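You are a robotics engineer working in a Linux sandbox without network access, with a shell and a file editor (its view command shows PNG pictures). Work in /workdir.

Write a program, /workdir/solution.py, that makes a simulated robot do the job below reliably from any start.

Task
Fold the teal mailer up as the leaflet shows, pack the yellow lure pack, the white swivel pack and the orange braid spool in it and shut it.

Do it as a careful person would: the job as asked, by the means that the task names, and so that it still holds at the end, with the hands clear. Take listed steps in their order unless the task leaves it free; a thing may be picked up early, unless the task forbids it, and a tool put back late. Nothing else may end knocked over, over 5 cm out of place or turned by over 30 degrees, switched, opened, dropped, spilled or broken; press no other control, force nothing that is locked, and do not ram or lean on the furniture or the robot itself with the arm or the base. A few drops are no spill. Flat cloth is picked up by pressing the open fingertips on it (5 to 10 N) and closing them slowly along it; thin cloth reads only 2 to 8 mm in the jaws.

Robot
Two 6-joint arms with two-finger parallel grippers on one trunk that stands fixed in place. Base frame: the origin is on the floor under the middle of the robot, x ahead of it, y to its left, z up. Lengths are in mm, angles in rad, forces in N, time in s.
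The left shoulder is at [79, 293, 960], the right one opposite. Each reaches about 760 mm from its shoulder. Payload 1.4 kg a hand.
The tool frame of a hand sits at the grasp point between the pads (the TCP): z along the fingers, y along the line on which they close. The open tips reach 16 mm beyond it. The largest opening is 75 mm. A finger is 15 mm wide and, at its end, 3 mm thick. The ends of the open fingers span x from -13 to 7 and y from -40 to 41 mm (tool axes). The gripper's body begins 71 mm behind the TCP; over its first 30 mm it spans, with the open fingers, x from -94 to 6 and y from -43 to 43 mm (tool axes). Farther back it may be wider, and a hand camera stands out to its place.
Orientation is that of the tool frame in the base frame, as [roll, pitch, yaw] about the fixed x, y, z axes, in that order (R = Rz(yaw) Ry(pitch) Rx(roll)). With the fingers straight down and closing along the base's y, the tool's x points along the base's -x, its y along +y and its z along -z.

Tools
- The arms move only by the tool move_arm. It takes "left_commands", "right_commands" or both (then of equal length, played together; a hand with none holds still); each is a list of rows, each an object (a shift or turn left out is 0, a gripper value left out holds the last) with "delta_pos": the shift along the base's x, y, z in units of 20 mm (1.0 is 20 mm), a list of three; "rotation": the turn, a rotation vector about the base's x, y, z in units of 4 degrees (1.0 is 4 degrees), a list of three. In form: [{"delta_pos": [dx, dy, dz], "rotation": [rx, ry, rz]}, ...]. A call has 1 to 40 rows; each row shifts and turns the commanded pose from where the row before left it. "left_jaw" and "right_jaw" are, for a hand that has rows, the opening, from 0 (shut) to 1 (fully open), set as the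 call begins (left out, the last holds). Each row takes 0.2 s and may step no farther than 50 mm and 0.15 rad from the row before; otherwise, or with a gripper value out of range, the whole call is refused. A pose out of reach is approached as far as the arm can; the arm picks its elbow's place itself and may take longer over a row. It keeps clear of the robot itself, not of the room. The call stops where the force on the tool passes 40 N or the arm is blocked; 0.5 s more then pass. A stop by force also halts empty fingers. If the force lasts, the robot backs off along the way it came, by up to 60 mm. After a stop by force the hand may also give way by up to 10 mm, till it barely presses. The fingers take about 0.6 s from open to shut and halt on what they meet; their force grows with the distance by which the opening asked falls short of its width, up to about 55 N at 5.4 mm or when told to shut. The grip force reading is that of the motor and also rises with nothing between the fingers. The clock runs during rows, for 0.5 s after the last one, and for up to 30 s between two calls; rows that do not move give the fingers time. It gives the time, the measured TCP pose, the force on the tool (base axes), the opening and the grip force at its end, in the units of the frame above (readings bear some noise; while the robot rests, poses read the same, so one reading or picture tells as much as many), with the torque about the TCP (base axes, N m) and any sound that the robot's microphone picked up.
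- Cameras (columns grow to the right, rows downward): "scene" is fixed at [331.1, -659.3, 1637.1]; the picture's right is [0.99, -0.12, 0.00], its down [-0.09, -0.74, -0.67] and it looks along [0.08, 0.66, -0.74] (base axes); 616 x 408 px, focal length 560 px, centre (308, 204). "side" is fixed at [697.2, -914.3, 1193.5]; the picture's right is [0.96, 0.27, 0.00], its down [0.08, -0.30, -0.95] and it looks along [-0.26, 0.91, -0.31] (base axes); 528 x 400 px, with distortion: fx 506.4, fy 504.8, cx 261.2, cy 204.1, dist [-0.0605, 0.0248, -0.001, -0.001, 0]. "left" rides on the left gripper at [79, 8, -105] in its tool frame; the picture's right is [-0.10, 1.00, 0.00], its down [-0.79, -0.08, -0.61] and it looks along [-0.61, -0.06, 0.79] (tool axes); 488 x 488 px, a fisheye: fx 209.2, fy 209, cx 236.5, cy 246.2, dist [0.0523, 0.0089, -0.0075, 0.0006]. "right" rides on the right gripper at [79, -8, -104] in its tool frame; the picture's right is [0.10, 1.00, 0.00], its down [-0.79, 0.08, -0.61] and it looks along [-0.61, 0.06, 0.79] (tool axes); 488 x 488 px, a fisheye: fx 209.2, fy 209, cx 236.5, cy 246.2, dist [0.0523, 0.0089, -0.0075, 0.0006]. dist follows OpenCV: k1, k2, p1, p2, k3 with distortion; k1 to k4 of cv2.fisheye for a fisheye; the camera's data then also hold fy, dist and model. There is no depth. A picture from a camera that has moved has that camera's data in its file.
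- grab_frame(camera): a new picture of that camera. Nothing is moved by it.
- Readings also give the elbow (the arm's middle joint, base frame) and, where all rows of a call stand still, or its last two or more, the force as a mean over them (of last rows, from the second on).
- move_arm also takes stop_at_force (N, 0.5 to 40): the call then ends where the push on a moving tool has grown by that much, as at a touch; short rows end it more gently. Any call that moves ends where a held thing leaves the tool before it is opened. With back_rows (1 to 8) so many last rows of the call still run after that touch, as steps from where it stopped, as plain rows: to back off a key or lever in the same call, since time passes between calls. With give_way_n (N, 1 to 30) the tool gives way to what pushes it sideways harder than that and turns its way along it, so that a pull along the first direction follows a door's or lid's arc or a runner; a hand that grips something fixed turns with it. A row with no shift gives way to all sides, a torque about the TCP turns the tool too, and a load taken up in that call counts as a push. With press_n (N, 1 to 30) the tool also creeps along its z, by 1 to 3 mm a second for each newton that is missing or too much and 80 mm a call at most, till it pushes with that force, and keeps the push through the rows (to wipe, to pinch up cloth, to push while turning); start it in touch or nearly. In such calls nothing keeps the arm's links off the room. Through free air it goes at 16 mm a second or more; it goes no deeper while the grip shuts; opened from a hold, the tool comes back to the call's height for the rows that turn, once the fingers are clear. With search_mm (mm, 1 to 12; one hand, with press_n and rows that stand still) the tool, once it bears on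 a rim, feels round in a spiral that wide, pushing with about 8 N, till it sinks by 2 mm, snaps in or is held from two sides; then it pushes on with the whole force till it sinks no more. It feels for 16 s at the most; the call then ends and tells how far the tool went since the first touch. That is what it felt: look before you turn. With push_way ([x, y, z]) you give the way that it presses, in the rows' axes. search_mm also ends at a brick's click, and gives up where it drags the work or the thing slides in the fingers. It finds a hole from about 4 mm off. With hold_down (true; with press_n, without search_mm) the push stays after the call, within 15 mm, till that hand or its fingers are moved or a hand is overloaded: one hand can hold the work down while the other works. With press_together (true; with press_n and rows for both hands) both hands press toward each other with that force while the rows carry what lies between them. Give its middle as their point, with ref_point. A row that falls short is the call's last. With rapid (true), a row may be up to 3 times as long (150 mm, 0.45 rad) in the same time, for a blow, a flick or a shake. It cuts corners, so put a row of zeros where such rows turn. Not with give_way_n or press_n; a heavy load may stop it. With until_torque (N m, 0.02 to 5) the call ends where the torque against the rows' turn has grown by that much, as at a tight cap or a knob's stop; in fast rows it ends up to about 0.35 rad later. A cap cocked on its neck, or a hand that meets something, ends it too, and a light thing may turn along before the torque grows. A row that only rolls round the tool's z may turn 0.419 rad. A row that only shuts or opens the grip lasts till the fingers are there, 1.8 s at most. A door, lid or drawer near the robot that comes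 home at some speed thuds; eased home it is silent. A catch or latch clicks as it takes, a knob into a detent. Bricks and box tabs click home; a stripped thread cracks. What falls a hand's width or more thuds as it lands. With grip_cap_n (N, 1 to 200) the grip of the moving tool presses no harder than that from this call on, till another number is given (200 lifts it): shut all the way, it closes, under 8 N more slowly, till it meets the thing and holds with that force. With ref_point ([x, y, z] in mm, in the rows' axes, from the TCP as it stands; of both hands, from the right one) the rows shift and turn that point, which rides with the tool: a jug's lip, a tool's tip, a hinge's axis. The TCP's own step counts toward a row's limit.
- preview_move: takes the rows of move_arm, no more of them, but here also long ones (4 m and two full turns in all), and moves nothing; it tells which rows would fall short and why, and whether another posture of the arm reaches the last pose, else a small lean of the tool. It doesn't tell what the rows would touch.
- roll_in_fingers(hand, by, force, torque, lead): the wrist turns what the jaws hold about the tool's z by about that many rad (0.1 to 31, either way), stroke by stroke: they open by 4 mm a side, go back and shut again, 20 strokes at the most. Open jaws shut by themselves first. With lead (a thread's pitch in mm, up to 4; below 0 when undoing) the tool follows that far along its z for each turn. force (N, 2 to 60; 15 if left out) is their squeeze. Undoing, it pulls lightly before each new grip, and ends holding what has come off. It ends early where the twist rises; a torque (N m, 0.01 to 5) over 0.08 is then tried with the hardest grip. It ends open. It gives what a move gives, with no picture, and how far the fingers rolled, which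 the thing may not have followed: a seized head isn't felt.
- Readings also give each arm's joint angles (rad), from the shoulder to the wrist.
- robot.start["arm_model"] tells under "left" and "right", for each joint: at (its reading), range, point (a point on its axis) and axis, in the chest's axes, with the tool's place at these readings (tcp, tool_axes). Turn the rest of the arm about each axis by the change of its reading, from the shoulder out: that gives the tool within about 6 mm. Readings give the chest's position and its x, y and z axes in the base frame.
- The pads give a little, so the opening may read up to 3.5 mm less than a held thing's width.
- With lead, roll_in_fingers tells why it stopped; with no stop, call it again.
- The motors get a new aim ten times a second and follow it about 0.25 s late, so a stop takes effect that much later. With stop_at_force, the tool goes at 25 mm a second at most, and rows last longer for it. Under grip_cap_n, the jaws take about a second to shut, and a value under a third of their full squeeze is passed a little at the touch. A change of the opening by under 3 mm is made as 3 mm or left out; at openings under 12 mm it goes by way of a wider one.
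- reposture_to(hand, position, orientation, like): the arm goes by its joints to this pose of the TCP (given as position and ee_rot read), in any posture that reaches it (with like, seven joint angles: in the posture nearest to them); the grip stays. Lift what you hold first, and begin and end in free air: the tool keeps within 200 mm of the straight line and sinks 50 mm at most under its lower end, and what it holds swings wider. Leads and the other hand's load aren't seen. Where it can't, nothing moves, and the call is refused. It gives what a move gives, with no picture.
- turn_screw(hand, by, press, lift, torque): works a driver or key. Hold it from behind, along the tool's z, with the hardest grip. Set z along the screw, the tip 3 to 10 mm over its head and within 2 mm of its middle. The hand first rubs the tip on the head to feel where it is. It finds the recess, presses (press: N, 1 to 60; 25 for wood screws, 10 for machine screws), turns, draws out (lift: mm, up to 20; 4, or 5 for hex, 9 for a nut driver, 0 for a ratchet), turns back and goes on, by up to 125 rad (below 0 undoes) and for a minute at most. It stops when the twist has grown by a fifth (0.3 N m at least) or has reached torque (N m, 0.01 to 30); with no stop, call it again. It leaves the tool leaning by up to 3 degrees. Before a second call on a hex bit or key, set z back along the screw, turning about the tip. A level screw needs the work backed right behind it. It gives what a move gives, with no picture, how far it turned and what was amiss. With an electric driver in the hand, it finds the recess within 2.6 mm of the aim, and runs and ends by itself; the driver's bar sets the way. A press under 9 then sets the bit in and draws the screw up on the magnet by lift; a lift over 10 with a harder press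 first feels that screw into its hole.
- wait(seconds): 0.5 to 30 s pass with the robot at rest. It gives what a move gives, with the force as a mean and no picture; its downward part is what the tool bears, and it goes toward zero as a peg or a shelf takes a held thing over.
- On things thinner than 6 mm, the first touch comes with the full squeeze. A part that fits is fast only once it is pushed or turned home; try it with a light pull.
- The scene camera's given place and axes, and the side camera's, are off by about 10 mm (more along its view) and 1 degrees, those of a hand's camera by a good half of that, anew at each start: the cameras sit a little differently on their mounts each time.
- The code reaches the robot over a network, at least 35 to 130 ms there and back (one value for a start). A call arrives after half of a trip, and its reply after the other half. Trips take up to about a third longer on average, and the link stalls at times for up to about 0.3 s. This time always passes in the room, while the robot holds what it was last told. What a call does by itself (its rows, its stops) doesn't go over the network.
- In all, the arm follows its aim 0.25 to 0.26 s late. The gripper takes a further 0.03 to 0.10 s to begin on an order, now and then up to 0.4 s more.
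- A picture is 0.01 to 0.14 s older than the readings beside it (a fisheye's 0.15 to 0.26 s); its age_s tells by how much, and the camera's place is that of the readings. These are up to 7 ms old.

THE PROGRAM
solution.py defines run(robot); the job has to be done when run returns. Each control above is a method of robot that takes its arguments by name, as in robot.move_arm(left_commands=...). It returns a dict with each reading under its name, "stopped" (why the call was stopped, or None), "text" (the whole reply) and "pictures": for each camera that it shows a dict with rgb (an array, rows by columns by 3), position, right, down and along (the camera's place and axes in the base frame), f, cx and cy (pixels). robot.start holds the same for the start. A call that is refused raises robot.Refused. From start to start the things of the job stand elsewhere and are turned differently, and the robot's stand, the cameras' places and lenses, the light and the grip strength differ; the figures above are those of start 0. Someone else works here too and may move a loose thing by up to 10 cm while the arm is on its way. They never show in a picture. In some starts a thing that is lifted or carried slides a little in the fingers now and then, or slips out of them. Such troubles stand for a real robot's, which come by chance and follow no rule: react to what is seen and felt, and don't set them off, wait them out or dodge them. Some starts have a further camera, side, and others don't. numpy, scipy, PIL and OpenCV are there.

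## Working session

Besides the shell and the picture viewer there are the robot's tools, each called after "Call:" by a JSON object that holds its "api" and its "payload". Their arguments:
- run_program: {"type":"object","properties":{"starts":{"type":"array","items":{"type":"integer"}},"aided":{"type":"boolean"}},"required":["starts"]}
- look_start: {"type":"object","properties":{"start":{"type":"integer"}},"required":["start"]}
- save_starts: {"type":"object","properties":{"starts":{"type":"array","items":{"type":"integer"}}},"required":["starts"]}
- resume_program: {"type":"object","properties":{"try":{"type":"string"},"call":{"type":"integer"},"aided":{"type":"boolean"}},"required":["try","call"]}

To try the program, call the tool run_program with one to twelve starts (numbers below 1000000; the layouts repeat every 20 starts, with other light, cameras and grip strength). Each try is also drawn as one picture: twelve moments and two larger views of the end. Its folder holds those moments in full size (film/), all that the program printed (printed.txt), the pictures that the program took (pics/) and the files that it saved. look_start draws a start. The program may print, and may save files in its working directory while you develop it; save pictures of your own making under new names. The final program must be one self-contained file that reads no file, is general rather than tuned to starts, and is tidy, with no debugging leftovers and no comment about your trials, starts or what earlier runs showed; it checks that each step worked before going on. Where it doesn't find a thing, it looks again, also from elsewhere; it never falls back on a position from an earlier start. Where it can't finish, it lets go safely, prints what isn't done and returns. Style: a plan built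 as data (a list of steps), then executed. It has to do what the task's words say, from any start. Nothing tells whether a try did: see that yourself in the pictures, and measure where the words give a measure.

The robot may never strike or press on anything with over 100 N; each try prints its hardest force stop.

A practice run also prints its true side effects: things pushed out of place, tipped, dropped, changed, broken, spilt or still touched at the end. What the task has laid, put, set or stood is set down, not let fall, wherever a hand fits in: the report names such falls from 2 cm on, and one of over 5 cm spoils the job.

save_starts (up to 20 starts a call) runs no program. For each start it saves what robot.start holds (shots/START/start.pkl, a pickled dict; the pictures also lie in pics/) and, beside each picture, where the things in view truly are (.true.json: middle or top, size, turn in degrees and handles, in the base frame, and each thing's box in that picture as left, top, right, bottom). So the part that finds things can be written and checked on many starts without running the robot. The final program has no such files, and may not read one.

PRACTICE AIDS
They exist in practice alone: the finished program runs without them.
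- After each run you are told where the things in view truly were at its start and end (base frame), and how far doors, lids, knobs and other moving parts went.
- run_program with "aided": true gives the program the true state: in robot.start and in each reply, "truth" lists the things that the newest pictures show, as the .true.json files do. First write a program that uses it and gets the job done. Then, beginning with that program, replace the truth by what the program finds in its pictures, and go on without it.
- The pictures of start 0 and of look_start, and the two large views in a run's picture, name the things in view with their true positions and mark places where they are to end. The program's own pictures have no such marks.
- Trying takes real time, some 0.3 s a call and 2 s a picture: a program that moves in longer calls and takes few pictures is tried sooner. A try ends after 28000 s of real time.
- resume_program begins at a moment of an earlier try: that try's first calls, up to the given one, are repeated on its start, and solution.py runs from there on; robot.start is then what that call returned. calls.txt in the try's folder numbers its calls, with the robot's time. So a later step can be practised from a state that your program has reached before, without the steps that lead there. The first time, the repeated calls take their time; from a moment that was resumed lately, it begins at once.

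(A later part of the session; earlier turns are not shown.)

Call:
{"api": "run_program", "payload": {"starts": [203,205,208,216,200,201,202,204,206,207]}}

```text
start 203: the program ran to its end; ended at 1632 s after 1016 calls; force stops 1, the hardest at 40 N; side effects: none; picture: runs/088_start203/film.png
truly, at the start (base frame, mm): teal mailer middle [395.0, 191.0, 741.0], turned -107.0 degrees; yellow lure pack middle [460.0, -189.0, 762.0], turned -89.0 degrees; teal mailer inside top [399.0, 189.0, 743.0], turned -107.0 degrees; white swivel pack middle [320.0, -201.0, 761.0], turned -89.0 degrees; orange braid spool middle [391.0, -170.0, 761.0], turned -89.0 degrees; teal mailer right front ear middle [284.0, 106.0, 741.0], turned to -0.0 degrees (shut 90.0, open 0.0); teal mailer front wall middle [316.0, 215.0, 741.0], turned to 0.0 degrees (shut 90.0, open 0.0); teal mailer right outer wall middle [360.0, 73.0, 741.0], turned to -0.0 degrees (shut 90.0, open 0.0); teal mailer right wall top middle [350.0, 42.0, 741.0], turned to 0.0 degrees (shut 90.0, open 0.0); teal mailer right inner wall middle [341.0, 12.0, 741.0], turned to 0.0 degrees (shut 90.0, open 0.0); teal mailer right back ear middle [440.0, 58.0, 741.0], turned to 0.0 degrees (shut 90.0, open 0.0); teal mailer back wall middle [475.0, 166.0, 741.0], turned to -0.0 degrees (shut 90.0, open 0.0); teal mailer left front ear middle [351.0, 323.0, 741.0], turned to -0.0 degrees (shut 90.0, open 0.0); teal mailer left outer wall middle [431.0, 308.0, 741.0], turned to -0.0 degrees (shut 90.0, open 0.0); teal mailer left wall top middle [441.0, 339.0, 741.0], turned to 0.0 degrees (shut 90.0, open 0.0); teal mailer left back ear middle [507.0, 275.0, 741.0], turned to 0.0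 degrees (shut 90.0, open 0.0)
truly, at the end (base frame, mm): teal mailer middle [424.0, 72.0, 741.0], turned -178.0 degrees; yellow lure pack middle [416.0, 38.0, 753.0], turned -178.0 degrees; teal mailer inside top [424.0, 68.0, 743.0], turned -178.0 degrees; white swivel pack middle [389.0, 89.0, 752.0], turned -178.0 degrees; orange braid spool middle [457.0, 87.0, 752.0], turned -178.0 degrees; order board middle [392.0, -190.0, 746.0], turned -89.0 degrees; teal mailer front wall middle [422.0, 127.0, 770.0], turned to 89.1 degrees (shut 90.0, open 0.0); teal mailer tuck flap middle [422.0, 124.0, 772.0], turned to 89.7 degrees (shut 90.0, open 0.0); teal mailer right front ear middle [333.0, 100.0, 770.0], turned to 89.5 degrees (shut 90.0, open 0.0); teal mailer right wall top middle [334.0, 69.0, 800.0], turned to 84.8 degrees (shut 90.0, open 0.0); teal mailer right lid wing middle [343.0, 70.0, 777.0], turned to 93.5 degrees (shut 90.0, open 0.0); teal mailer right outer wall middle [331.0, 69.0, 771.0], turned to 89.5 degrees (shut 90.0, open 0.0); teal mailer right inner wall middle [338.0, 69.0, 772.0], turned to 94.5 degrees (shut 90.0, open 0.0); teal mailer lid middle [424.0, 72.0, 798.0], turned to 89.9 degrees (shut 90.0, open 0.0); teal mailer right back ear middle [335.0, 40.0, 769.0], turned to 89.5 degrees (shut 90.0, open 0.0); teal mailer back wall middle [426.0, 19.0, 771.0], turned to 91.3 degrees (shut 90.0, open 0.0)
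truly, parts that move: teal mailer right front ear turns from 90 (shut) to 0 (open) degrees: -0 at the start, -10.5 to 136.8 on the way, 89.5 at the end; teal mailer front wall turns from 90 (shut) to 0 (open) degrees: 0 at the start, 0 to 139.9 on the way, 89.1 at the end; teal mailer right outer wall turns from 90 (shut) to 0 (open) degrees: -0 at the start, -0.3 to 90.4 on the way, 89.5 at the end; teal mailer right wall top turns from 90 (shut) to 0 (open) degrees: 0 at the start, 0 to 96 on the way, 84.8 at the end; teal mailer right inner wall turns from 90 (shut) to 0 (open) degrees: 0 at the start, 0 to 110.4 on the way, 94.5 at the end; teal mailer right back ear turns from 90 (shut) to 0 (open) degrees: 0 at the start, -70.1 to 132.1 on the way, 89.5 at the end; teal mailer back wall turns from 90 (shut) to 0 (open) degrees: -0 at the start, -0.1 to 158.4 on the way, 91.3 at the end; teal mailer left front ear turns from 90 (shut) to 0 (open) degrees: -0 at the start, -10.5 to 145.2 on the way, 89.5 at the end
Trouble trying to roll the left side over its ears: the arm was stopped: stopped in row 7 (left hand): the force on the tool passed its limit at 40 N (the readings are from after the stop); the commanded pose is now the measured one.
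The mailer is packed and shut.

start 205: the program ran to its end; ended at 1628 s after 1007 calls; force stops 1, the hardest at 40 N; side effects: none; picture: runs/088_start205/film.png
truly, at the start (base frame, mm): teal mailer middle [382.0, 134.0, 741.0], turned -77.0 degrees; yellow lure pack middle [496.0, -172.0, 762.0], turned -82.0 degrees; teal mailer inside top [386.0, 135.0, 743.0], turned -77.0 degrees; white swivel pack middle [359.0, -201.0, 761.0], turned -82.0 degrees; orange braid spool middle [426.0, -161.0, 761.0], turned -82.0 degrees; teal mailer front wall middle [301.0, 116.0, 741.0], turned to 0.0 degrees (shut 90.0, open 0.0); teal mailer right front ear middle [327.0, 5.0, 741.0], turned to -0.0 degrees (shut 90.0, open 0.0); teal mailer right outer wall middle [409.0, 14.0, 741.0], turned to -0.0 degrees (shut 90.0, open 0.0); teal mailer left front ear middle [277.0, 227.0, 741.0], turned to -0.0 degrees (shut 90.0, open 0.0); teal mailer right wall top middle [416.0, -17.0, 741.0], turned to 0.0 degrees (shut 90.0, open 0.0); teal mailer back wall middle [463.0, 152.0, 741.0], turned to -0.0 degrees (shut 90.0, open 0.0); teal mailer left outer wall middle [355.0, 253.0, 741.0], turned to -0.0 degrees (shut 90.0, open 0.0); order board middle [429.0, -181.0, 746.0], turned -82.0 degrees; teal mailer right inner wall middle [423.0, -48.0, 741.0], turned to 0.0 degrees (shut 90.0, open 0.0); teal mailer right back ear middle [486.0, 41.0, 741.0], turned to 0.0 degrees (shut 90.0, open 0.0); teal mailer left wall top middle [348.0, 285.0, 741.0], turned to 0.0 degrees (shut 90.0, open 0.0)
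truly, at the end (base frame, mm): teal mailer middle [404.0, 79.0, 741.0], turned -179.0 degrees; yellow lure pack middle [397.0, 45.0, 753.0], turned -179.0 degrees; teal mailer inside top [404.0, 75.0, 743.0], turned -179.0 degrees; white swivel pack middle [368.0, 92.0, 752.0], turned -179.0 degrees; orange braid spool middle [435.0, 92.0, 752.0], turned -173.0 degrees; order board middle [429.0, -181.0, 746.0], turned -82.0 degrees; teal mailer front wall middle [403.0, 133.0, 770.0], turned to 89.1 degrees (shut 90.0, open 0.0); teal mailer right front ear middle [313.0, 108.0, 769.0], turned to 89.5 degrees (shut 90.0, open 0.0); teal mailer tuck flap middle [403.0, 130.0, 769.0], turned to 88.4 degrees (shut 90.0, open 0.0); teal mailer right wall top middle [314.0, 77.0, 800.0], turned to 88.0 degrees (shut 90.0, open 0.0); teal mailer right lid wing middle [324.0, 76.0, 776.0], turned to 94.7 degrees (shut 90.0, open 0.0); teal mailer right outer wall middle [311.0, 77.0, 771.0], turned to 89.5 degrees (shut 90.0, open 0.0); teal mailer right inner wall middle [318.0, 77.0, 771.0], turned to 91.3 degrees (shut 90.0, open 0.0); teal mailer lid middle [404.0, 79.0, 797.0], turned to 91.2 degrees (shut 90.0, open 0.0); teal mailer right back ear middle [315.0, 47.0, 769.0], turned to 89.5 degrees (shut 90.0, open 0.0); teal mailer back wall middle [405.0, 25.0, 771.0], turned to 91.3 degrees (shut 90.0, open 0.0)
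truly, parts that move: teal mailer front wall turns from 90 (shut) to 0 (open) degrees: 0 at the start, 0 to 142.2 on the way, 89.1 at the end; teal mailer right front ear turns from 90 (shut) to 0 (open) degrees: -0 at the start, -16.2 to 140.7 on the way, 89.5 at the end; teal mailer right outer wall turns from 90 (shut) to 0 (open) degrees: -0 at the start, -0.4 to 90.4 on the way, 89.5 at the end; teal mailer left front ear turns from 90 (shut) to 0 (open) degrees: -0 at the start, -16.2 to 142.2 on the way, 89.5 at the end; teal mailer right wall top turns from 90 (shut) to 0 (open) degrees: 0 at the start, -0.1 to 98.9 on the way, 88 at the end; teal mailer back wall turns from 90 (shut) to 0 (open) degrees: -0 at the start, -0 to 159.4 on the way, 91.3 at the end; teal mailer left outer wall turns from 90 (shut) to 0 (open) degrees: -0 at the start, -0.1 to 90.4 on the way, 89.5 at the end; teal mailer right inner wall turns from 90 (shut) to 0 (open) degrees: 0 at the start, 0 to 101.6 on the way, 91.3 at the end
Trouble trying to bend the front wall's edge up: the arm was stopped: stopped in row 7 (left hand): the force on the tool passed its limit at 40 N (the readings are from after the stop); the commanded pose is now the measured one.
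The mailer is packed and shut.

start 208: the program ran to its end; ended at 1573 s after 981 calls; force stops 0; side effects: none; picture: runs/088_start208/film.png
truly, at the start (base frame, mm): teal mailer middle [347.0, 160.0, 741.0], turned -90.0 degrees; yellow lure pack middle [494.0, -191.0, 762.0], turned -89.0 degrees; teal mailer inside top [351.0, 160.0, 743.0], turned -90.0 degrees; white swivel pack middle [354.0, -203.0, 761.0], turned -89.0 degrees; orange braid spool middle [426.0, -172.0, 761.0], turned -89.0 degrees; teal mailer front wall middle [264.0, 160.0, 741.0], turned to 0.0 degrees (shut 90.0, open 0.0); order board middle [426.0, -192.0, 746.0], turned -89.0 degrees; teal mailer right inner wall middle [348.0, -27.0, 741.0], turned to 0.0 degrees (shut 90.0, open 0.0); teal mailer right front ear middle [266.0, 46.0, 741.0], turned to -0.0 degrees (shut 90.0, open 0.0); teal mailer right outer wall middle [348.0, 37.0, 741.0], turned to -0.0 degrees (shut 90.0, open 0.0); teal mailer right wall top middle [348.0, 5.0, 741.0], turned to 0.0 degrees (shut 90.0, open 0.0); teal mailer back wall middle [430.0, 160.0, 741.0], turned to -0.0 degrees (shut 90.0, open 0.0); teal mailer right back ear middle [429.0, 47.0, 741.0], turned to 0.0 degrees (shut 90.0, open 0.0); teal mailer left front ear middle [265.0, 273.0, 741.0], turned to -0.0 degrees (shut 90.0, open 0.0); teal mailer left outer wall middle [347.0, 282.0, 741.0], turned to -0.0 degrees (shut 90.0, open 0.0); teal mailer left back ear middle [428.0, 274.0, 741.0], turned to 0.0 degrees (shut 90.0, open 0.0)
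truly, at the end (base frame, mm): teal mailer middle [426.0, 84.0, 741.0], turned -177.0 degrees; yellow lure pack middle [416.0, 50.0, 753.0], turned -177.0 degrees; teal mailer inside top [426.0, 80.0, 743.0], turned -177.0 degrees; white swivel pack middle [387.0, 97.0, 752.0], turned -177.0 degrees; orange braid spool middle [454.0, 101.0, 752.0], turned -180.0 degrees; order board middle [426.0, -192.0, 746.0], turned -89.0 degrees; teal mailer front wall middle [423.0, 138.0, 770.0], turned to 89.1 degrees (shut 90.0, open 0.0); teal mailer right front ear middle [334.0, 110.0, 769.0], turned to 89.5 degrees (shut 90.0, open 0.0); teal mailer tuck flap middle [423.0, 135.0, 769.0], turned to 88.4 degrees (shut 90.0, open 0.0); teal mailer right wall top middle [336.0, 80.0, 799.0], turned to 91.7 degrees (shut 90.0, open 0.0); teal mailer right lid wing middle [346.0, 80.0, 776.0], turned to 94.8 degrees (shut 90.0, open 0.0); teal mailer right outer wall middle [332.0, 80.0, 771.0], turned to 89.5 degrees (shut 90.0, open 0.0); teal mailer right inner wall middle [339.0, 80.0, 771.0], turned to 87.6 degrees (shut 90.0, open 0.0); teal mailer lid middle [426.0, 84.0, 797.0], turned to 91.2 degrees (shut 90.0, open 0.0); teal mailer right back ear middle [337.0, 50.0, 769.0], turned to 89.5 degrees (shut 90.0, open 0.0); teal mailer left front ear middle [514.0, 119.0, 769.0], turned to 89.5 degrees (shut 90.0, open 0.0)
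truly, parts that move: teal mailer front wall turns from 90 (shut) to 0 (open) degrees: 0 at the start, 0 to 140.8 on the way, 89.1 at the end; teal mailer right inner wall turns from 90 (shut) to 0 (open) degrees: 0 at the start, 0 to 109.5 on the way, 87.6 at the end; teal mailer right front ear turns from 90 (shut) to 0 (open) degrees: -0 at the start, -12.4 to 136.7 on the way, 89.5 at the end; teal mailer right outer wall turns from 90 (shut) to 0 (open) degrees: -0 at the start, -0.1 to 90.4 on the way, 89.5 at the end; teal mailer right wall top turns from 90 (shut) to 0 (open) degrees: 0 at the start, 0 to 99.2 on the way, 91.7 at the end; teal mailer back wall turns from 90 (shut) to 0 (open) degrees: -0 at the start, -0 to 159 on the way, 91.3 at the end; teal mailer right back ear turns from 90 (shut) to 0 (open) degrees: 0 at the start, -72 to 135.1 on the way, 89.5 at the end; teal mailer left front ear turns from 90 (shut) to 0 (open) degrees: -0 at the start, -12.4 to 147.5 on the way, 89.5 at the end
The mailer is packed and shut.

start 216: the program ran to its end; ended at 1632 s after 982 calls; force stops 0; side effects: none; picture: runs/088_start216/film.png
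truly, at the start (base frame, mm): teal mailer middle [415.0, 196.0, 741.0], turned -78.0 degrees; yellow lure pack middle [455.0, -191.0, 762.0], turned -97.0 degrees; teal mailer inside top [418.0, 197.0, 743.0], turned -78.0 degrees; white swivel pack middle [315.0, -183.0, 761.0], turned -97.0 degrees; orange braid spool middle [390.0, -162.0, 761.0], turned -97.0 degrees; teal mailer front wall middle [334.0, 179.0, 741.0], turned to 0.0 degrees (shut 90.0, open 0.0); order board middle [388.0, -182.0, 746.0], turned -97.0 degrees; teal mailer right front ear middle [359.0, 68.0, 741.0], turned to -0.0 degrees (shut 90.0, open 0.0); teal mailer left front ear middle [311.0, 290.0, 741.0], turned to -0.0 degrees (shut 90.0, open 0.0); teal mailer right outer wall middle [440.0, 76.0, 741.0], turned to -0.0 degrees (shut 90.0, open 0.0); teal mailer right wall top middle [447.0, 45.0, 741.0], turned to 0.0 degrees (shut 90.0, open 0.0); teal mailer left outer wall middle [389.0, 316.0, 741.0], turned to -0.0 degrees (shut 90.0, open 0.0); teal mailer back wall middle [496.0, 214.0, 741.0], turned to -0.0 degrees (shut 90.0, open 0.0); teal mailer right inner wall middle [454.0, 14.0, 741.0], turned to 0.0 degrees (shut 90.0, open 0.0); teal mailer left wall top middle [382.0, 348.0, 741.0], turned to 0.0 degrees (shut 90.0, open 0.0); teal mailer right back ear middle [518.0, 102.0, 741.0], turned to 0.0 degrees (shut 90.0, open 0.0)
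truly, at the end (base frame, mm): teal mailer middle [431.0, 78.0, 741.0], turned -179.0 degrees; yellow lure pack middle [422.0, 44.0, 753.0], turned -179.0 degrees; teal mailer inside top [431.0, 74.0, 743.0], turned -179.0 degrees; white swivel pack middle [393.0, 93.0, 752.0], turned -180.0 degrees; orange braid spool middle [463.0, 90.0, 752.0], turned 172.0 degrees; order board middle [388.0, -182.0, 746.0], turned -97.0 degrees; teal mailer front wall middle [430.0, 132.0, 770.0], turned to 89.1 degrees (shut 90.0, open 0.0); teal mailer right front ear middle [340.0, 107.0, 769.0], turned to 89.5 degrees (shut 90.0, open 0.0); teal mailer tuck flap middle [430.0, 129.0, 769.0], turned to 88.4 degrees (shut 90.0, open 0.0); teal mailer right wall top middle [341.0, 76.0, 799.0], turned to 91.5 degrees (shut 90.0, open 0.0); teal mailer right lid wing middle [351.0, 75.0, 776.0], turned to 96.3 degrees (shut 90.0, open 0.0); teal mailer right outer wall middle [337.0, 76.0, 771.0], turned to 89.5 degrees (shut 90.0, open 0.0); teal mailer right inner wall middle [344.0, 76.0, 771.0], turned to 87.8 degrees (shut 90.0, open 0.0); teal mailer lid middle [431.0, 77.0, 797.0], turned to 91.2 degrees (shut 90.0, open 0.0); teal mailer right back ear middle [341.0, 46.0, 769.0], turned to 89.5 degrees (shut 90.0, open 0.0); teal mailer left front ear middle [520.0, 110.0, 769.0], turned to 89.5 degrees (shut 90.0, open 0.0)
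truly, parts that move: teal mailer front wall turns from 90 (shut) to 0 (open) degrees: 0 at the start, 0 to 140.6 on the way, 89.1 at the end; teal mailer right front ear turns from 90 (shut) to 0 (open) degrees: -0 at the start, -12.1 to 138.3 on the way, 89.5 at the end; teal mailer left front ear turns from 90 (shut) to 0 (open) degrees: -0 at the start, -12.1 to 143.6 on the way, 89.5 at the end; teal mailer right outer wall turns from 90 (shut) to 0 (open) degrees: -0 at the start, -0.8 to 90.4 on the way, 89.5 at the end; teal mailer right wall top turns from 90 (shut) to 0 (open) degrees: 0 at the start, 0 to 96.5 on the way, 91.5 at the end; teal mailer left outer wall turns from 90 (shut) to 0 (open) degrees: -0 at the start, -0.1 to 90.4 on the way, 89.5 at the end; teal mailer back wall turns from 90 (shut) to 0 (open) degrees: -0 at the start, -0.1 to 158 on the way, 91.3 at the end; teal mailer right inner wall turns from 90 (shut) to 0 (open) degrees: 0 at the start, 0 to 109.8 on the way, 87.8 at the end
The mailer is packed and shut.

start 200: the program ran to its end; ended at 1565 s after 977 calls; force stops 0; side effects: none; picture: runs/088_start200/film.png
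truly, at the start (base frame, mm): teal mailer middle [349.0, 191.0, 741.0], turned -94.0 degrees; yellow lure pack middle [512.0, -195.0, 762.0], turned -100.0 degrees; teal mailer inside top [353.0, 191.0, 743.0], turned -94.0 degrees; white swivel pack middle [372.0, -181.0, 761.0], turned -100.0 degrees; orange braid spool middle [448.0, -163.0, 761.0], turned -100.0 degrees; teal mailer back wall middle [432.0, 185.0, 741.0], turned to -0.0 degrees (shut 90.0, open 0.0); teal mailer front wall middle [267.0, 197.0, 741.0], turned to 0.0 degrees (shut 90.0, open 0.0); teal mailer right outer wall middle [341.0, 69.0, 741.0], turned to -0.0 degrees (shut 90.0, open 0.0); teal mailer right back ear middle [423.0, 72.0, 741.0], turned to 0.0 degrees (shut 90.0, open 0.0); teal mailer left outer wall middle [358.0, 314.0, 741.0], turned to -0.0 degrees (shut 90.0, open 0.0); teal mailer right front ear middle [260.0, 84.0, 741.0], turned to -0.0 degrees (shut 90.0, open 0.0); teal mailer right wall top middle [338.0, 37.0, 741.0], turned to 0.0 degrees (shut 90.0, open 0.0); teal mailer left back ear middle [439.0, 299.0, 741.0], turned to 0.0 degrees (shut 90.0, open 0.0); teal mailer left front ear middle [276.0, 311.0, 741.0], turned to -0.0 degrees (shut 90.0, open 0.0); teal mailer lid middle [513.0, 180.0, 741.0], turned to -0.0 degrees (shut 90.0, open 0.0); teal mailer left wall top middle [361.0, 346.0, 741.0], turned to 0.0 degrees (shut 90.0, open 0.0)
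truly, at the end (base frame, mm): teal mailer middle [430.0, 76.0, 741.0], turned -179.0 degrees; yellow lure pack middle [423.0, 42.0, 753.0], turned -179.0 degrees; teal mailer inside top [430.0, 72.0, 743.0], turned -179.0 degrees; white swivel pack middle [394.0, 89.0, 752.0], turned 180.0 degrees; orange braid spool middle [462.0, 91.0, 752.0], turned 169.0 degrees; order board middle [445.0, -183.0, 746.0], turned -100.0 degrees; teal mailer front wall middle [429.0, 130.0, 770.0], turned to 89.1 degrees (shut 90.0, open 0.0); teal mailer right front ear middle [339.0, 104.0, 769.0], turned to 89.5 degrees (shut 90.0, open 0.0); teal mailer tuck flap middle [429.0, 127.0, 769.0], turned to 88.3 degrees (shut 90.0, open 0.0); teal mailer right wall top middle [340.0, 74.0, 800.0], turned to 82.3 degrees (shut 90.0, open 0.0); teal mailer right lid wing middle [349.0, 73.0, 776.0], turned to 92.4 degrees (shut 90.0, open 0.0); teal mailer right inner wall middle [344.0, 74.0, 772.0], turned to 96.9 degrees (shut 90.0, open 0.0); teal mailer right outer wall middle [337.0, 74.0, 771.0], turned to 89.6 degrees (shut 90.0, open 0.0); teal mailer lid middle [430.0, 75.0, 797.0], turned to 91.2 degrees (shut 90.0, open 0.0); teal mailer back wall middle [431.0, 22.0, 771.0], turned to 91.3 degrees (shut 90.0, open 0.0); teal mailer right back ear middle [341.0, 44.0, 769.0], turned to 89.5 degrees (shut 90.0, open 0.0)
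truly, parts that move: teal mailer back wall turns from 90 (shut) to 0 (open) degrees: -0 at the start, -0 to 158.4 on the way, 91.3 at the end; teal mailer front wall turns from 90 (shut) to 0 (open) degrees: 0 at the start, 0 to 137.6 on the way, 89.1 at the end; teal mailer right outer wall turns from 90 (shut) to 0 (open) degrees: -0 at the start, -0.4 to 90.4 on the way, 89.6 at the end; teal mailer right back ear turns from 90 (shut) to 0 (open) degrees: 0 at the start, -70.2 to 129.6 on the way, 89.5 at the end; teal mailer left outer wall turns from 90 (shut) to 0 (open) degrees: -0 at the start, -0.1 to 90.4 on the way, 89.5 at the end; teal mailer right front ear turns from 90 (shut) to 0 (open) degrees: -0 at the start, -5.8 to 137.7 on the way, 89.5 at the end; teal mailer right wall top turns from 90 (shut) to 0 (open) degrees: 0 at the start, 0 to 91.2 on the way, 82.3 at the end; teal mailer left back ear turns from 90 (shut) to 0 (open) degrees: 0 at the start, -70.2 to 130.9 on the way, 89.5 at the end
The mailer is packed and shut.

start 201: the program ran to its end; ended at 1635 s after 1047 calls; force stops 1, the hardest at 40 N; side effects: none; picture: runs/088_start201/film.png
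truly, at the start (base frame, mm): teal mailer middle [378.0, 196.0, 741.0], turned -65.0 degrees; yellow lure pack middle [463.0, -159.0, 762.0], turned -68.0 degrees; teal mailer inside top [382.0, 198.0, 743.0], turned -65.0 degrees; white swivel pack middle [337.0, -221.0, 761.0], turned -68.0 degrees; orange braid spool middle [392.0, -166.0, 761.0], turned -68.0 degrees; order board middle [400.0, -185.0, 746.0], turned -68.0 degrees; teal mailer front wall middle [303.0, 161.0, 741.0], turned to 0.0 degrees (shut 90.0, open 0.0); teal mailer right front ear middle [353.0, 58.0, 741.0], turned to -0.0 degrees (shut 90.0, open 0.0); teal mailer right inner wall middle [458.0, 27.0, 741.0], turned to 0.0 degrees (shut 90.0, open 0.0); teal mailer right outer wall middle [430.0, 85.0, 741.0], turned to -0.0 degrees (shut 90.0, open 0.0); teal mailer right wall top middle [444.0, 56.0, 741.0], turned to 0.0 degrees (shut 90.0, open 0.0); teal mailer left front ear middle [256.0, 264.0, 741.0], turned to -0.0 degrees (shut 90.0, open 0.0); teal mailer left outer wall middle [326.0, 307.0, 741.0], turned to -0.0 degrees (shut 90.0, open 0.0); teal mailer back wall middle [454.0, 231.0, 741.0], turned to -0.0 degrees (shut 90.0, open 0.0); teal mailer right back ear middle [500.0, 128.0, 741.0], turned to 0.0 degrees (shut 90.0, open 0.0); teal mailer left wall top middle [313.0, 336.0, 741.0], turned to 0.0 degrees (shut 90.0, open 0.0)
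truly, at the end (base frame, mm): teal mailer middle [424.0, 88.0, 741.0], turned -179.0 degrees; yellow lure pack middle [416.0, 54.0, 753.0], turned -179.0 degrees; teal mailer inside top [424.0, 84.0, 743.0], turned -179.0 degrees; white swivel pack middle [387.0, 104.0, 752.0], turned -178.0 degrees; orange braid spool middle [456.0, 105.0, 752.0], turned -161.0 degrees; order board middle [400.0, -185.0, 746.0], turned -68.0 degrees; teal mailer right front ear middle [333.0, 117.0, 770.0], turned to 89.5 degrees (shut 90.0, open 0.0); teal mailer front wall middle [423.0, 142.0, 770.0], turned to 89.1 degrees (shut 90.0, open 0.0); teal mailer tuck flap middle [423.0, 139.0, 773.0], turned to 90.5 degrees (shut 90.0, open 0.0); teal mailer right wall top middle [334.0, 86.0, 800.0], turned to 89.1 degrees (shut 90.0, open 0.0); teal mailer right lid wing middle [342.0, 86.0, 778.0], turned to 89.5 degrees (shut 90.0, open 0.0); teal mailer right outer wall middle [331.0, 86.0, 771.0], turned to 89.5 degrees (shut 90.0, open 0.0); teal mailer right inner wall middle [338.0, 86.0, 771.0], turned to 90.2 degrees (shut 90.0, open 0.0); teal mailer lid middle [424.0, 88.0, 799.0], turned to 89.1 degrees (shut 90.0, open 0.0); teal mailer right back ear middle [335.0, 56.0, 769.0], turned to 89.5 degrees (shut 90.0, open 0.0); teal mailer back wall middle [425.0, 34.0, 771.0], turned to 91.3 degrees (shut 90.0, open 0.0)
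truly, parts that move: teal mailer front wall turns from 90 (shut) to 0 (open) degrees: 0 at the start, 0 to 137.7 on the way, 89.1 at the end; teal mailer right front ear turns from 90 (shut) to 0 (open) degrees: -0 at the start, -6 to 133.4 on the way, 89.5 at the end; teal mailer right inner wall turns from 90 (shut) to 0 (open) degrees: 0 at the start, 0 to 109.1 on the way, 90.2 at the end; teal mailer right outer wall turns from 90 (shut) to 0 (open) degrees: -0 at the start, -0.3 to 90.4 on the way, 89.5 at the end; teal mailer right wall top turns from 90 (shut) to 0 (open) degrees: 0 at the start, -0.1 to 98.6 on the way, 89.1 at the end; teal mailer left front ear turns from 90 (shut) to 0 (open) degrees: -0 at the start, -6 to 143.5 on the way, 89.5 at the end; teal mailer left outer wall turns from 90 (shut) to 0 (open) degrees: -0 at the start, -0.1 to 90.4 on the way, 89.5 at the end; teal mailer back wall turns from 90 (shut) to 0 (open) degrees: -0 at the start, -0.1 to 158.2 on the way, 91.3 at the end
Trouble trying to bend the front wall's edge up: the arm was stopped: stopped in row 1 (left hand): the force on the tool passed its limit at 40 N (the readings are from after the stop); the commanded pose is now the measured one.
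Not yet done: fold the left wing in.
The mailer is packed and shut.

start 202: the program ran to its end; ended at 1628 s after 1014 calls; force stops 0; side effects: none; picture: runs/088_start202/film.png
truly, at the start (base frame, mm): teal mailer middle [328.0, 175.0, 741.0], turned -83.0 degrees; yellow lure pack middle [484.0, -202.0, 762.0], turned -102.0 degrees; teal mailer inside top [332.0, 176.0, 743.0], turned -83.0 degrees; white swivel pack middle [345.0, -183.0, 761.0], turned -102.0 degrees; orange braid spool middle [422.0, -168.0, 761.0], turned -102.0 degrees; teal mailer back wall middle [411.0, 186.0, 741.0], turned to -0.0 degrees (shut 90.0, open 0.0); teal mailer right outer wall middle [344.0, 54.0, 741.0], turned to -0.0 degrees (shut 90.0, open 0.0); teal mailer right back ear middle [424.0, 73.0, 741.0], turned to 0.0 degrees (shut 90.0, open 0.0); teal mailer front wall middle [246.0, 165.0, 741.0], turned to -0.0 degrees (shut 90.0, open 0.0); teal mailer right wall top middle [348.0, 22.0, 741.0], turned to 0.0 degrees (shut 90.0, open 0.0); teal mailer lid middle [491.0, 196.0, 741.0], turned to -0.0 degrees (shut 90.0, open 0.0); teal mailer right front ear middle [262.0, 52.0, 741.0], turned to -0.0 degrees (shut 90.0, open 0.0); teal mailer left back ear middle [395.0, 299.0, 741.0], turned to 0.0 degrees (shut 90.0, open 0.0); teal mailer left outer wall middle [313.0, 297.0, 741.0], turned to -0.0 degrees (shut 90.0, open 0.0); teal mailer right lid wing middle [505.0, 94.0, 741.0], turned to 0.0 degrees (shut 90.0, open 0.0); teal mailer right inner wall middle [352.0, -10.0, 741.0], turned to 0.0 degrees (shut 90.0, open 0.0)
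truly, at the end (base frame, mm): teal mailer middle [419.0, 86.0, 741.0], turned -179.0 degrees; yellow lure pack middle [410.0, 52.0, 753.0], turned -179.0 degrees; teal mailer inside top [419.0, 82.0, 743.0], turned -179.0 degrees; white swivel pack middle [383.0, 100.0, 752.0], turned -178.0 degrees; orange braid spool middle [450.0, 99.0, 752.0], turned 166.0 degrees; order board middle [418.0, -188.0, 746.0], turned -102.0 degrees; teal mailer right front ear middle [328.0, 115.0, 769.0], turned to 89.5 degrees (shut 90.0, open 0.0); teal mailer front wall middle [418.0, 141.0, 770.0], turned to 89.1 degrees (shut 90.0, open 0.0); teal mailer tuck flap middle [418.0, 138.0, 769.0], turned to 88.3 degrees (shut 90.0, open 0.0); teal mailer right wall top middle [329.0, 84.0, 800.0], turned to 87.7 degrees (shut 90.0, open 0.0); teal mailer right lid wing middle [339.0, 84.0, 776.0], turned to 95.1 degrees (shut 90.0, open 0.0); teal mailer right outer wall middle [325.0, 84.0, 771.0], turned to 89.5 degrees (shut 90.0, open 0.0); teal mailer right inner wall middle [332.0, 84.0, 771.0], turned to 91.5 degrees (shut 90.0, open 0.0); teal mailer lid middle [419.0, 86.0, 797.0], turned to 91.2 degrees (shut 90.0, open 0.0); teal mailer back wall middle [420.0, 33.0, 771.0], turned to 91.3 degrees (shut 90.0, open 0.0); teal mailer right back ear middle [329.0, 55.0, 769.0], turned to 89.5 degrees (shut 90.0, open 0.0)
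truly, parts that move: teal mailer back wall turns from 90 (shut) to 0 (open) degrees: -0 at the start, -0.1 to 159.5 on the way, 91.3 at the end; teal mailer right outer wall turns from 90 (shut) to 0 (open) degrees: -0 at the start, -0.4 to 90.4 on the way, 89.5 at the end; teal mailer right back ear turns from 90 (shut) to 0 (open) degrees: 0 at the start, -73.5 to 133.8 on the way, 89.5 at the end; teal mailer front wall turns from 90 (shut) to 0 (open) degrees: -0 at the start, -0 to 139.1 on the way, 89.1 at the end; teal mailer right wall top turns from 90 (shut) to 0 (open) degrees: 0 at the start, -0.1 to 98.2 on the way, 87.7 at the end; teal mailer lid turns from 90 (shut) to 0 (open) degrees: -0 at the start, -25.5 to 91.2 on the way, 91.2 at the end; teal mailer right front ear turns from 90 (shut) to 0 (open) degrees: -0 at the start, -8.8 to 139.1 on the way, 89.5 at the end; teal mailer left back ear turns from 90 (shut) to 0 (open) degrees: 0 at the start, -73.5 to 134.1 on the way, 89.5 at the end
Not yet done: bend the tuck's edge up.
The mailer is packed and shut.

start 204: the program ran to its end; ended at 1554 s after 961 calls; force stops 0; side effects: none; picture: runs/088_start204/film.png
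truly, at the start (base frame, mm): teal mailer middle [342.0, 175.0, 741.0], turned -94.0 degrees; yellow lure pack middle [467.0, -178.0, 762.0], turned -77.0 degrees; teal mailer inside top [346.0, 175.0, 743.0], turned -94.0 degrees; white swivel pack middle [333.0, -219.0, 761.0], turned -77.0 degrees; orange braid spool middle [396.0, -174.0, 761.0], turned -77.0 degrees; teal mailer right outer wall middle [334.0, 53.0, 741.0], turned to -0.0 degrees (shut 90.0, open 0.0); teal mailer right front ear middle [253.0, 67.0, 741.0], turned to -0.0 degrees (shut 90.0, open 0.0); teal mailer front wall middle [259.0, 180.0, 741.0], turned to 0.0 degrees (shut 90.0, open 0.0); teal mailer right wall top middle [332.0, 20.0, 741.0], turned to 0.0 degrees (shut 90.0, open 0.0); teal mailer right back ear middle [416.0, 56.0, 741.0], turned to 0.0 degrees (shut 90.0, open 0.0); teal mailer back wall middle [425.0, 170.0, 741.0], turned to -0.0 degrees (shut 90.0, open 0.0); teal mailer right inner wall middle [330.0, -11.0, 741.0], turned to 0.0 degrees (shut 90.0, open 0.0); teal mailer left front ear middle [267.0, 293.0, 741.0], turned to -0.0 degrees (shut 90.0, open 0.0); teal mailer left outer wall middle [349.0, 297.0, 741.0], turned to -0.0 degrees (shut 90.0, open 0.0); teal mailer right lid wing middle [500.0, 62.0, 741.0], turned to 0.0 degrees (shut 90.0, open 0.0); teal mailer lid middle [506.0, 165.0, 741.0], turned to -0.0 degrees (shut 90.0, open 0.0)
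truly, at the end (base frame, mm): teal mailer middle [428.0, 79.0, 741.0], turned -180.0 degrees; yellow lure pack middle [412.0, 44.0, 753.0], turned -179.0 degrees; teal mailer inside top [428.0, 75.0, 743.0], turned -180.0 degrees; white swivel pack middle [391.0, 94.0, 752.0], turned -179.0 degrees; orange braid spool middle [460.0, 93.0, 752.0], turned -170.0 degrees; order board middle [401.0, -193.0, 746.0], turned -77.0 degrees; teal mailer right front ear middle [338.0, 108.0, 770.0], turned to 89.5 degrees (shut 90.0, open 0.0); teal mailer front wall middle [427.0, 133.0, 770.0], turned to 89.1 degrees (shut 90.0, open 0.0); teal mailer tuck flap middle [427.0, 130.0, 770.0], turned to 89.0 degrees (shut 90.0, open 0.0); teal mailer right wall top middle [338.0, 78.0, 800.0], turned to 87.2 degrees (shut 90.0, open 0.0); teal mailer right lid wing middle [347.0, 77.0, 777.0], turned to 93.7 degrees (shut 90.0, open 0.0); teal mailer right outer wall middle [334.0, 78.0, 771.0], turned to 89.5 degrees (shut 90.0, open 0.0); teal mailer right inner wall middle [341.0, 78.0, 771.0], turned to 92.0 degrees (shut 90.0, open 0.0); teal mailer lid middle [428.0, 78.0, 798.0], turned to 90.6 degrees (shut 90.0, open 0.0); teal mailer back wall middle [428.0, 25.0, 771.0], turned to 91.3 degrees (shut 90.0, open 0.0); teal mailer right back ear middle [338.0, 48.0, 769.0], turned to 89.5 degrees (shut 90.0, open 0.0)
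truly, parts that move: teal mailer right outer wall turns from 90 (shut) to 0 (open) degrees: -0 at the start, -0.6 to 90.4 on the way, 89.5 at the end; teal mailer right front ear turns from 90 (shut) to 0 (open) degrees: -0 at the start, -7.5 to 136.1 on the way, 89.5 at the end; teal mailer front wall turns from 90 (shut) to 0 (open) degrees: 0 at the start, 0 to 138.4 on the way, 89.1 at the end; teal mailer right wall top turns from 90 (shut) to 0 (open) degrees: 0 at the start, 0 to 94.7 on the way, 87.2 at the end; teal mailer right back ear turns from 90 (shut) to 0 (open) degrees: 0 at the start, -71.8 to 130.5 on the way, 89.5 at the end; teal mailer back wall turns from 90 (shut) to 0 (open) degrees: -0 at the start, -0 to 158.9 on the way, 91.3 at the end; teal mailer right inner wall turns from 90 (shut) to 0 (open) degrees: 0 at the start, 0 to 111 on the way, 92 at the end; teal mailer left front ear turns from 90 (shut) to 0 (open) degrees: -0 at the start, -7.5 to 147.6 on the way, 89.5 at the end
The mailer is packed and shut.

start 206: the program ran to its end; ended at 1675 s after 1022 calls; force stops 0; side effects: none; picture: runs/088_start206/film.png
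truly, at the start (base frame, mm): teal mailer middle [366.0, 112.0, 741.0], turned -84.0 degrees; yellow lure pack middle [487.0, -172.0, 762.0], turned -80.0 degrees; teal mailer inside top [370.0, 113.0, 743.0], turned -84.0 degrees; white swivel pack middle [351.0, -207.0, 761.0], turned -80.0 degrees; orange braid spool middle [416.0, -164.0, 761.0], turned -80.0 degrees; teal mailer front wall middle [284.0, 103.0, 741.0], turned to 0.0 degrees (shut 90.0, open 0.0); order board middle [420.0, -184.0, 746.0], turned -80.0 degrees; teal mailer right front ear middle [298.0, -10.0, 741.0], turned to -0.0 degrees (shut 90.0, open 0.0); teal mailer left front ear middle [272.0, 216.0, 741.0], turned to -0.0 degrees (shut 90.0, open 0.0); teal mailer right outer wall middle [380.0, -9.0, 741.0], turned to -0.0 degrees (shut 90.0, open 0.0); teal mailer right inner wall middle [387.0, -73.0, 741.0], turned to 0.0 degrees (shut 90.0, open 0.0); teal mailer right wall top middle [384.0, -41.0, 741.0], turned to 0.0 degrees (shut 90.0, open 0.0); teal mailer left outer wall middle [353.0, 234.0, 741.0], turned to -0.0 degrees (shut 90.0, open 0.0); teal mailer back wall middle [449.0, 122.0, 741.0], turned to -0.0 degrees (shut 90.0, open 0.0); teal mailer right back ear middle [460.0, 9.0, 741.0], turned to 0.0 degrees (shut 90.0, open 0.0); teal mailer left wall top middle [349.0, 266.0, 741.0], turned to 0.0 degrees (shut 90.0, open 0.0)
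truly, at the end (base frame, mm): teal mailer middle [417.0, 77.0, 741.0], turned -178.0 degrees; yellow lure pack middle [412.0, 43.0, 753.0], turned -178.0 degrees; teal mailer inside top [417.0, 73.0, 743.0], turned -178.0 degrees; white swivel pack middle [381.0, 89.0, 752.0], turned -179.0 degrees; orange braid spool middle [448.0, 91.0, 752.0], turned -171.0 degrees; order board middle [420.0, -184.0, 746.0], turned -80.0 degrees; teal mailer front wall middle [415.0, 131.0, 770.0], turned to 89.3 degrees (shut 90.0, open 0.0); teal mailer right front ear middle [326.0, 104.0, 769.0], turned to 89.5 degrees (shut 90.0, open 0.0); teal mailer tuck flap middle [415.0, 128.0, 769.0], turned to 88.2 degrees (shut 90.0, open 0.0); teal mailer right wall top middle [327.0, 74.0, 800.0], turned to 85.8 degrees (shut 90.0, open 0.0); teal mailer right lid wing middle [337.0, 73.0, 776.0], turned to 94.3 degrees (shut 90.0, open 0.0); teal mailer right outer wall middle [324.0, 74.0, 771.0], turned to 89.5 degrees (shut 90.0, open 0.0); teal mailer right inner wall middle [331.0, 74.0, 772.0], turned to 93.4 degrees (shut 90.0, open 0.0); teal mailer lid middle [417.0, 76.0, 797.0], turned to 91.4 degrees (shut 90.0, open 0.0); teal mailer right back ear middle [328.0, 44.0, 769.0], turned to 89.5 degrees (shut 90.0, open 0.0); teal mailer back wall middle [419.0, 23.0, 771.0], turned to 91.1 degrees (shut 90.0, open 0.0)
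truly, parts that move: teal mailer front wall turns from 90 (shut) to 0 (open) degrees: 0 at the start, 0 to 139.8 on the way, 89.3 at the end; teal mailer right front ear turns from 90 (shut) to 0 (open) degrees: -0 at the start, -10.3 to 139.3 on the way, 89.5 at the end; teal mailer left front ear turns from 90 (shut) to 0 (open) degrees: -0 at the start, -10.3 to 139.8 on the way, 89.5 at the end; teal mailer right outer wall turns from 90 (shut) to 0 (open) degrees: -0 at the start, -0.4 to 90.4 on the way, 89.5 at the end; teal mailer right inner wall turns from 90 (shut) to 0 (open) degrees: 0 at the start, 0 to 107.2 on the way, 93.4 at the end; teal mailer right wall top turns from 90 (shut) to 0 (open) degrees: 0 at the start, 0 to 99.1 on the way, 85.8 at the end; teal mailer left outer wall turns from 90 (shut) to 0 (open) degrees: -0 at the start, -0.2 to 90.4 on the way, 89.5 at the end; teal mailer back wall turns from 90 (shut) to 0 (open) degrees: -0 at the start, -0.1 to 158.8 on the way, 91.1 at the end
Not yet done: fold the left wing in.
The mailer is packed and shut.

start 207: the program ran to its end; ended at 1558 s after 977 calls; force stops 0; side effects: none; picture: runs/088_start207/film.png
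truly, at the start (base frame, mm): teal mailer middle [384.0, 162.0, 741.0], turned -79.0 degrees; yellow lure pack middle [497.0, -206.0, 762.0], turned -102.0 degrees; teal mailer inside top [388.0, 162.0, 743.0], turned -79.0 degrees; white swivel pack middle [358.0, -187.0, 761.0], turned -102.0 degrees; orange braid spool middle [435.0, -172.0, 761.0], turned -102.0 degrees; teal mailer front wall middle [303.0, 145.0, 741.0], turned to 0.0 degrees (shut 90.0, open 0.0); teal mailer right front ear middle [326.0, 34.0, 741.0], turned to -0.0 degrees (shut 90.0, open 0.0); teal mailer right outer wall middle [408.0, 42.0, 741.0], turned to -0.0 degrees (shut 90.0, open 0.0); teal mailer left front ear middle [281.0, 257.0, 741.0], turned to -0.0 degrees (shut 90.0, open 0.0); teal mailer right wall top middle [414.0, 10.0, 741.0], turned to 0.0 degrees (shut 90.0, open 0.0); teal mailer left outer wall middle [360.0, 282.0, 741.0], turned to -0.0 degrees (shut 90.0, open 0.0); teal mailer back wall middle [465.0, 178.0, 741.0], turned to -0.0 degrees (shut 90.0, open 0.0); teal mailer right back ear middle [486.0, 66.0, 741.0], turned to 0.0 degrees (shut 90.0, open 0.0); teal mailer right inner wall middle [420.0, -21.0, 741.0], turned to 0.0 degrees (shut 90.0, open 0.0); teal mailer left wall top middle [353.0, 314.0, 741.0], turned to 0.0 degrees (shut 90.0, open 0.0); teal mailer left back ear middle [442.0, 289.0, 741.0], turned to 0.0 degrees (shut 90.0, open 0.0)
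truly, at the end (base frame, mm): teal mailer middle [435.0, 75.0, 741.0], turned -179.0 degrees; yellow lure pack middle [426.0, 41.0, 753.0], turned -179.0 degrees; teal mailer inside top [435.0, 71.0, 743.0], turned -179.0 degrees; white swivel pack middle [399.0, 91.0, 752.0], turned -178.0 degrees; orange braid spool middle [466.0, 92.0, 752.0], turned 168.0 degrees; order board middle [431.0, -192.0, 746.0], turned -102.0 degrees; teal mailer front wall middle [434.0, 129.0, 770.0], turned to 89.1 degrees (shut 90.0, open 0.0); teal mailer right front ear middle [344.0, 104.0, 769.0], turned to 89.5 degrees (shut 90.0, open 0.0); teal mailer tuck flap middle [434.0, 126.0, 769.0], turned to 88.4 degrees (shut 90.0, open 0.0); teal mailer right wall top middle [345.0, 73.0, 799.0], turned to 92.2 degrees (shut 90.0, open 0.0); teal mailer right lid wing middle [354.0, 73.0, 776.0], turned to 93.8 degrees (shut 90.0, open 0.0); teal mailer right outer wall middle [341.0, 73.0, 771.0], turned to 89.5 degrees (shut 90.0, open 0.0); teal mailer right inner wall middle [348.0, 74.0, 771.0], turned to 87.1 degrees (shut 90.0, open 0.0); teal mailer lid middle [435.0, 75.0, 797.0], turned to 91.2 degrees (shut 90.0, open 0.0); teal mailer back wall middle [436.0, 22.0, 771.0], turned to 91.3 degrees (shut 90.0, open 0.0); teal mailer right back ear middle [345.0, 44.0, 769.0], turned to 89.5 degrees (shut 90.0, open 0.0)
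truly, parts that move: teal mailer front wall turns from 90 (shut) to 0 (open) degrees: 0 at the start, 0 to 138.2 on the way, 89.1 at the end; teal mailer right front ear turns from 90 (shut) to 0 (open) degrees: -0 at the start, -7.1 to 135.5 on the way, 89.5 at the end; teal mailer right outer wall turns from 90 (shut) to 0 (open) degrees: -0 at the start, -0.4 to 90.4 on the way, 89.5 at the end; teal mailer left front ear turns from 90 (shut) to 0 (open) degrees: -0 at the start, -7.1 to 143 on the way, 89.5 at the end; teal mailer right wall top turns from 90 (shut) to 0 (open) degrees: 0 at the start, 0 to 98.7 on the way, 92.2 at the end; teal mailer left outer wall turns from 90 (shut) to 0 (open) degrees: -0 at the start, -0.1 to 90.4 on the way, 89.6 at the end; teal mailer back wall turns from 90 (shut) to 0 (open) degrees: -0 at the start, -0 to 158.3 on the way, 91.3 at the end; teal mailer right back ear turns from 90 (shut) to 0 (open) degrees: 0 at the start, -69.8 to 136.1 on the way, 89.5 at the end
The mailer is packed and shut.
```

```bash
cd /workdir; cmp solution.py tmp/built_a.py && echo same; wc -l solution.py; ls runs | tail -15; ls runs/088_start203
```

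```text
same
2223 solution.py
086_start174
086_start175
086_start177
086_start178
087_start161
088_start200
088_start201
088_start202
088_start203
088_start204
088_start205
088_start206
088_start207
088_start208
088_start216
calls.txt
film
film.png
pics
printed.txt
solution.py
```

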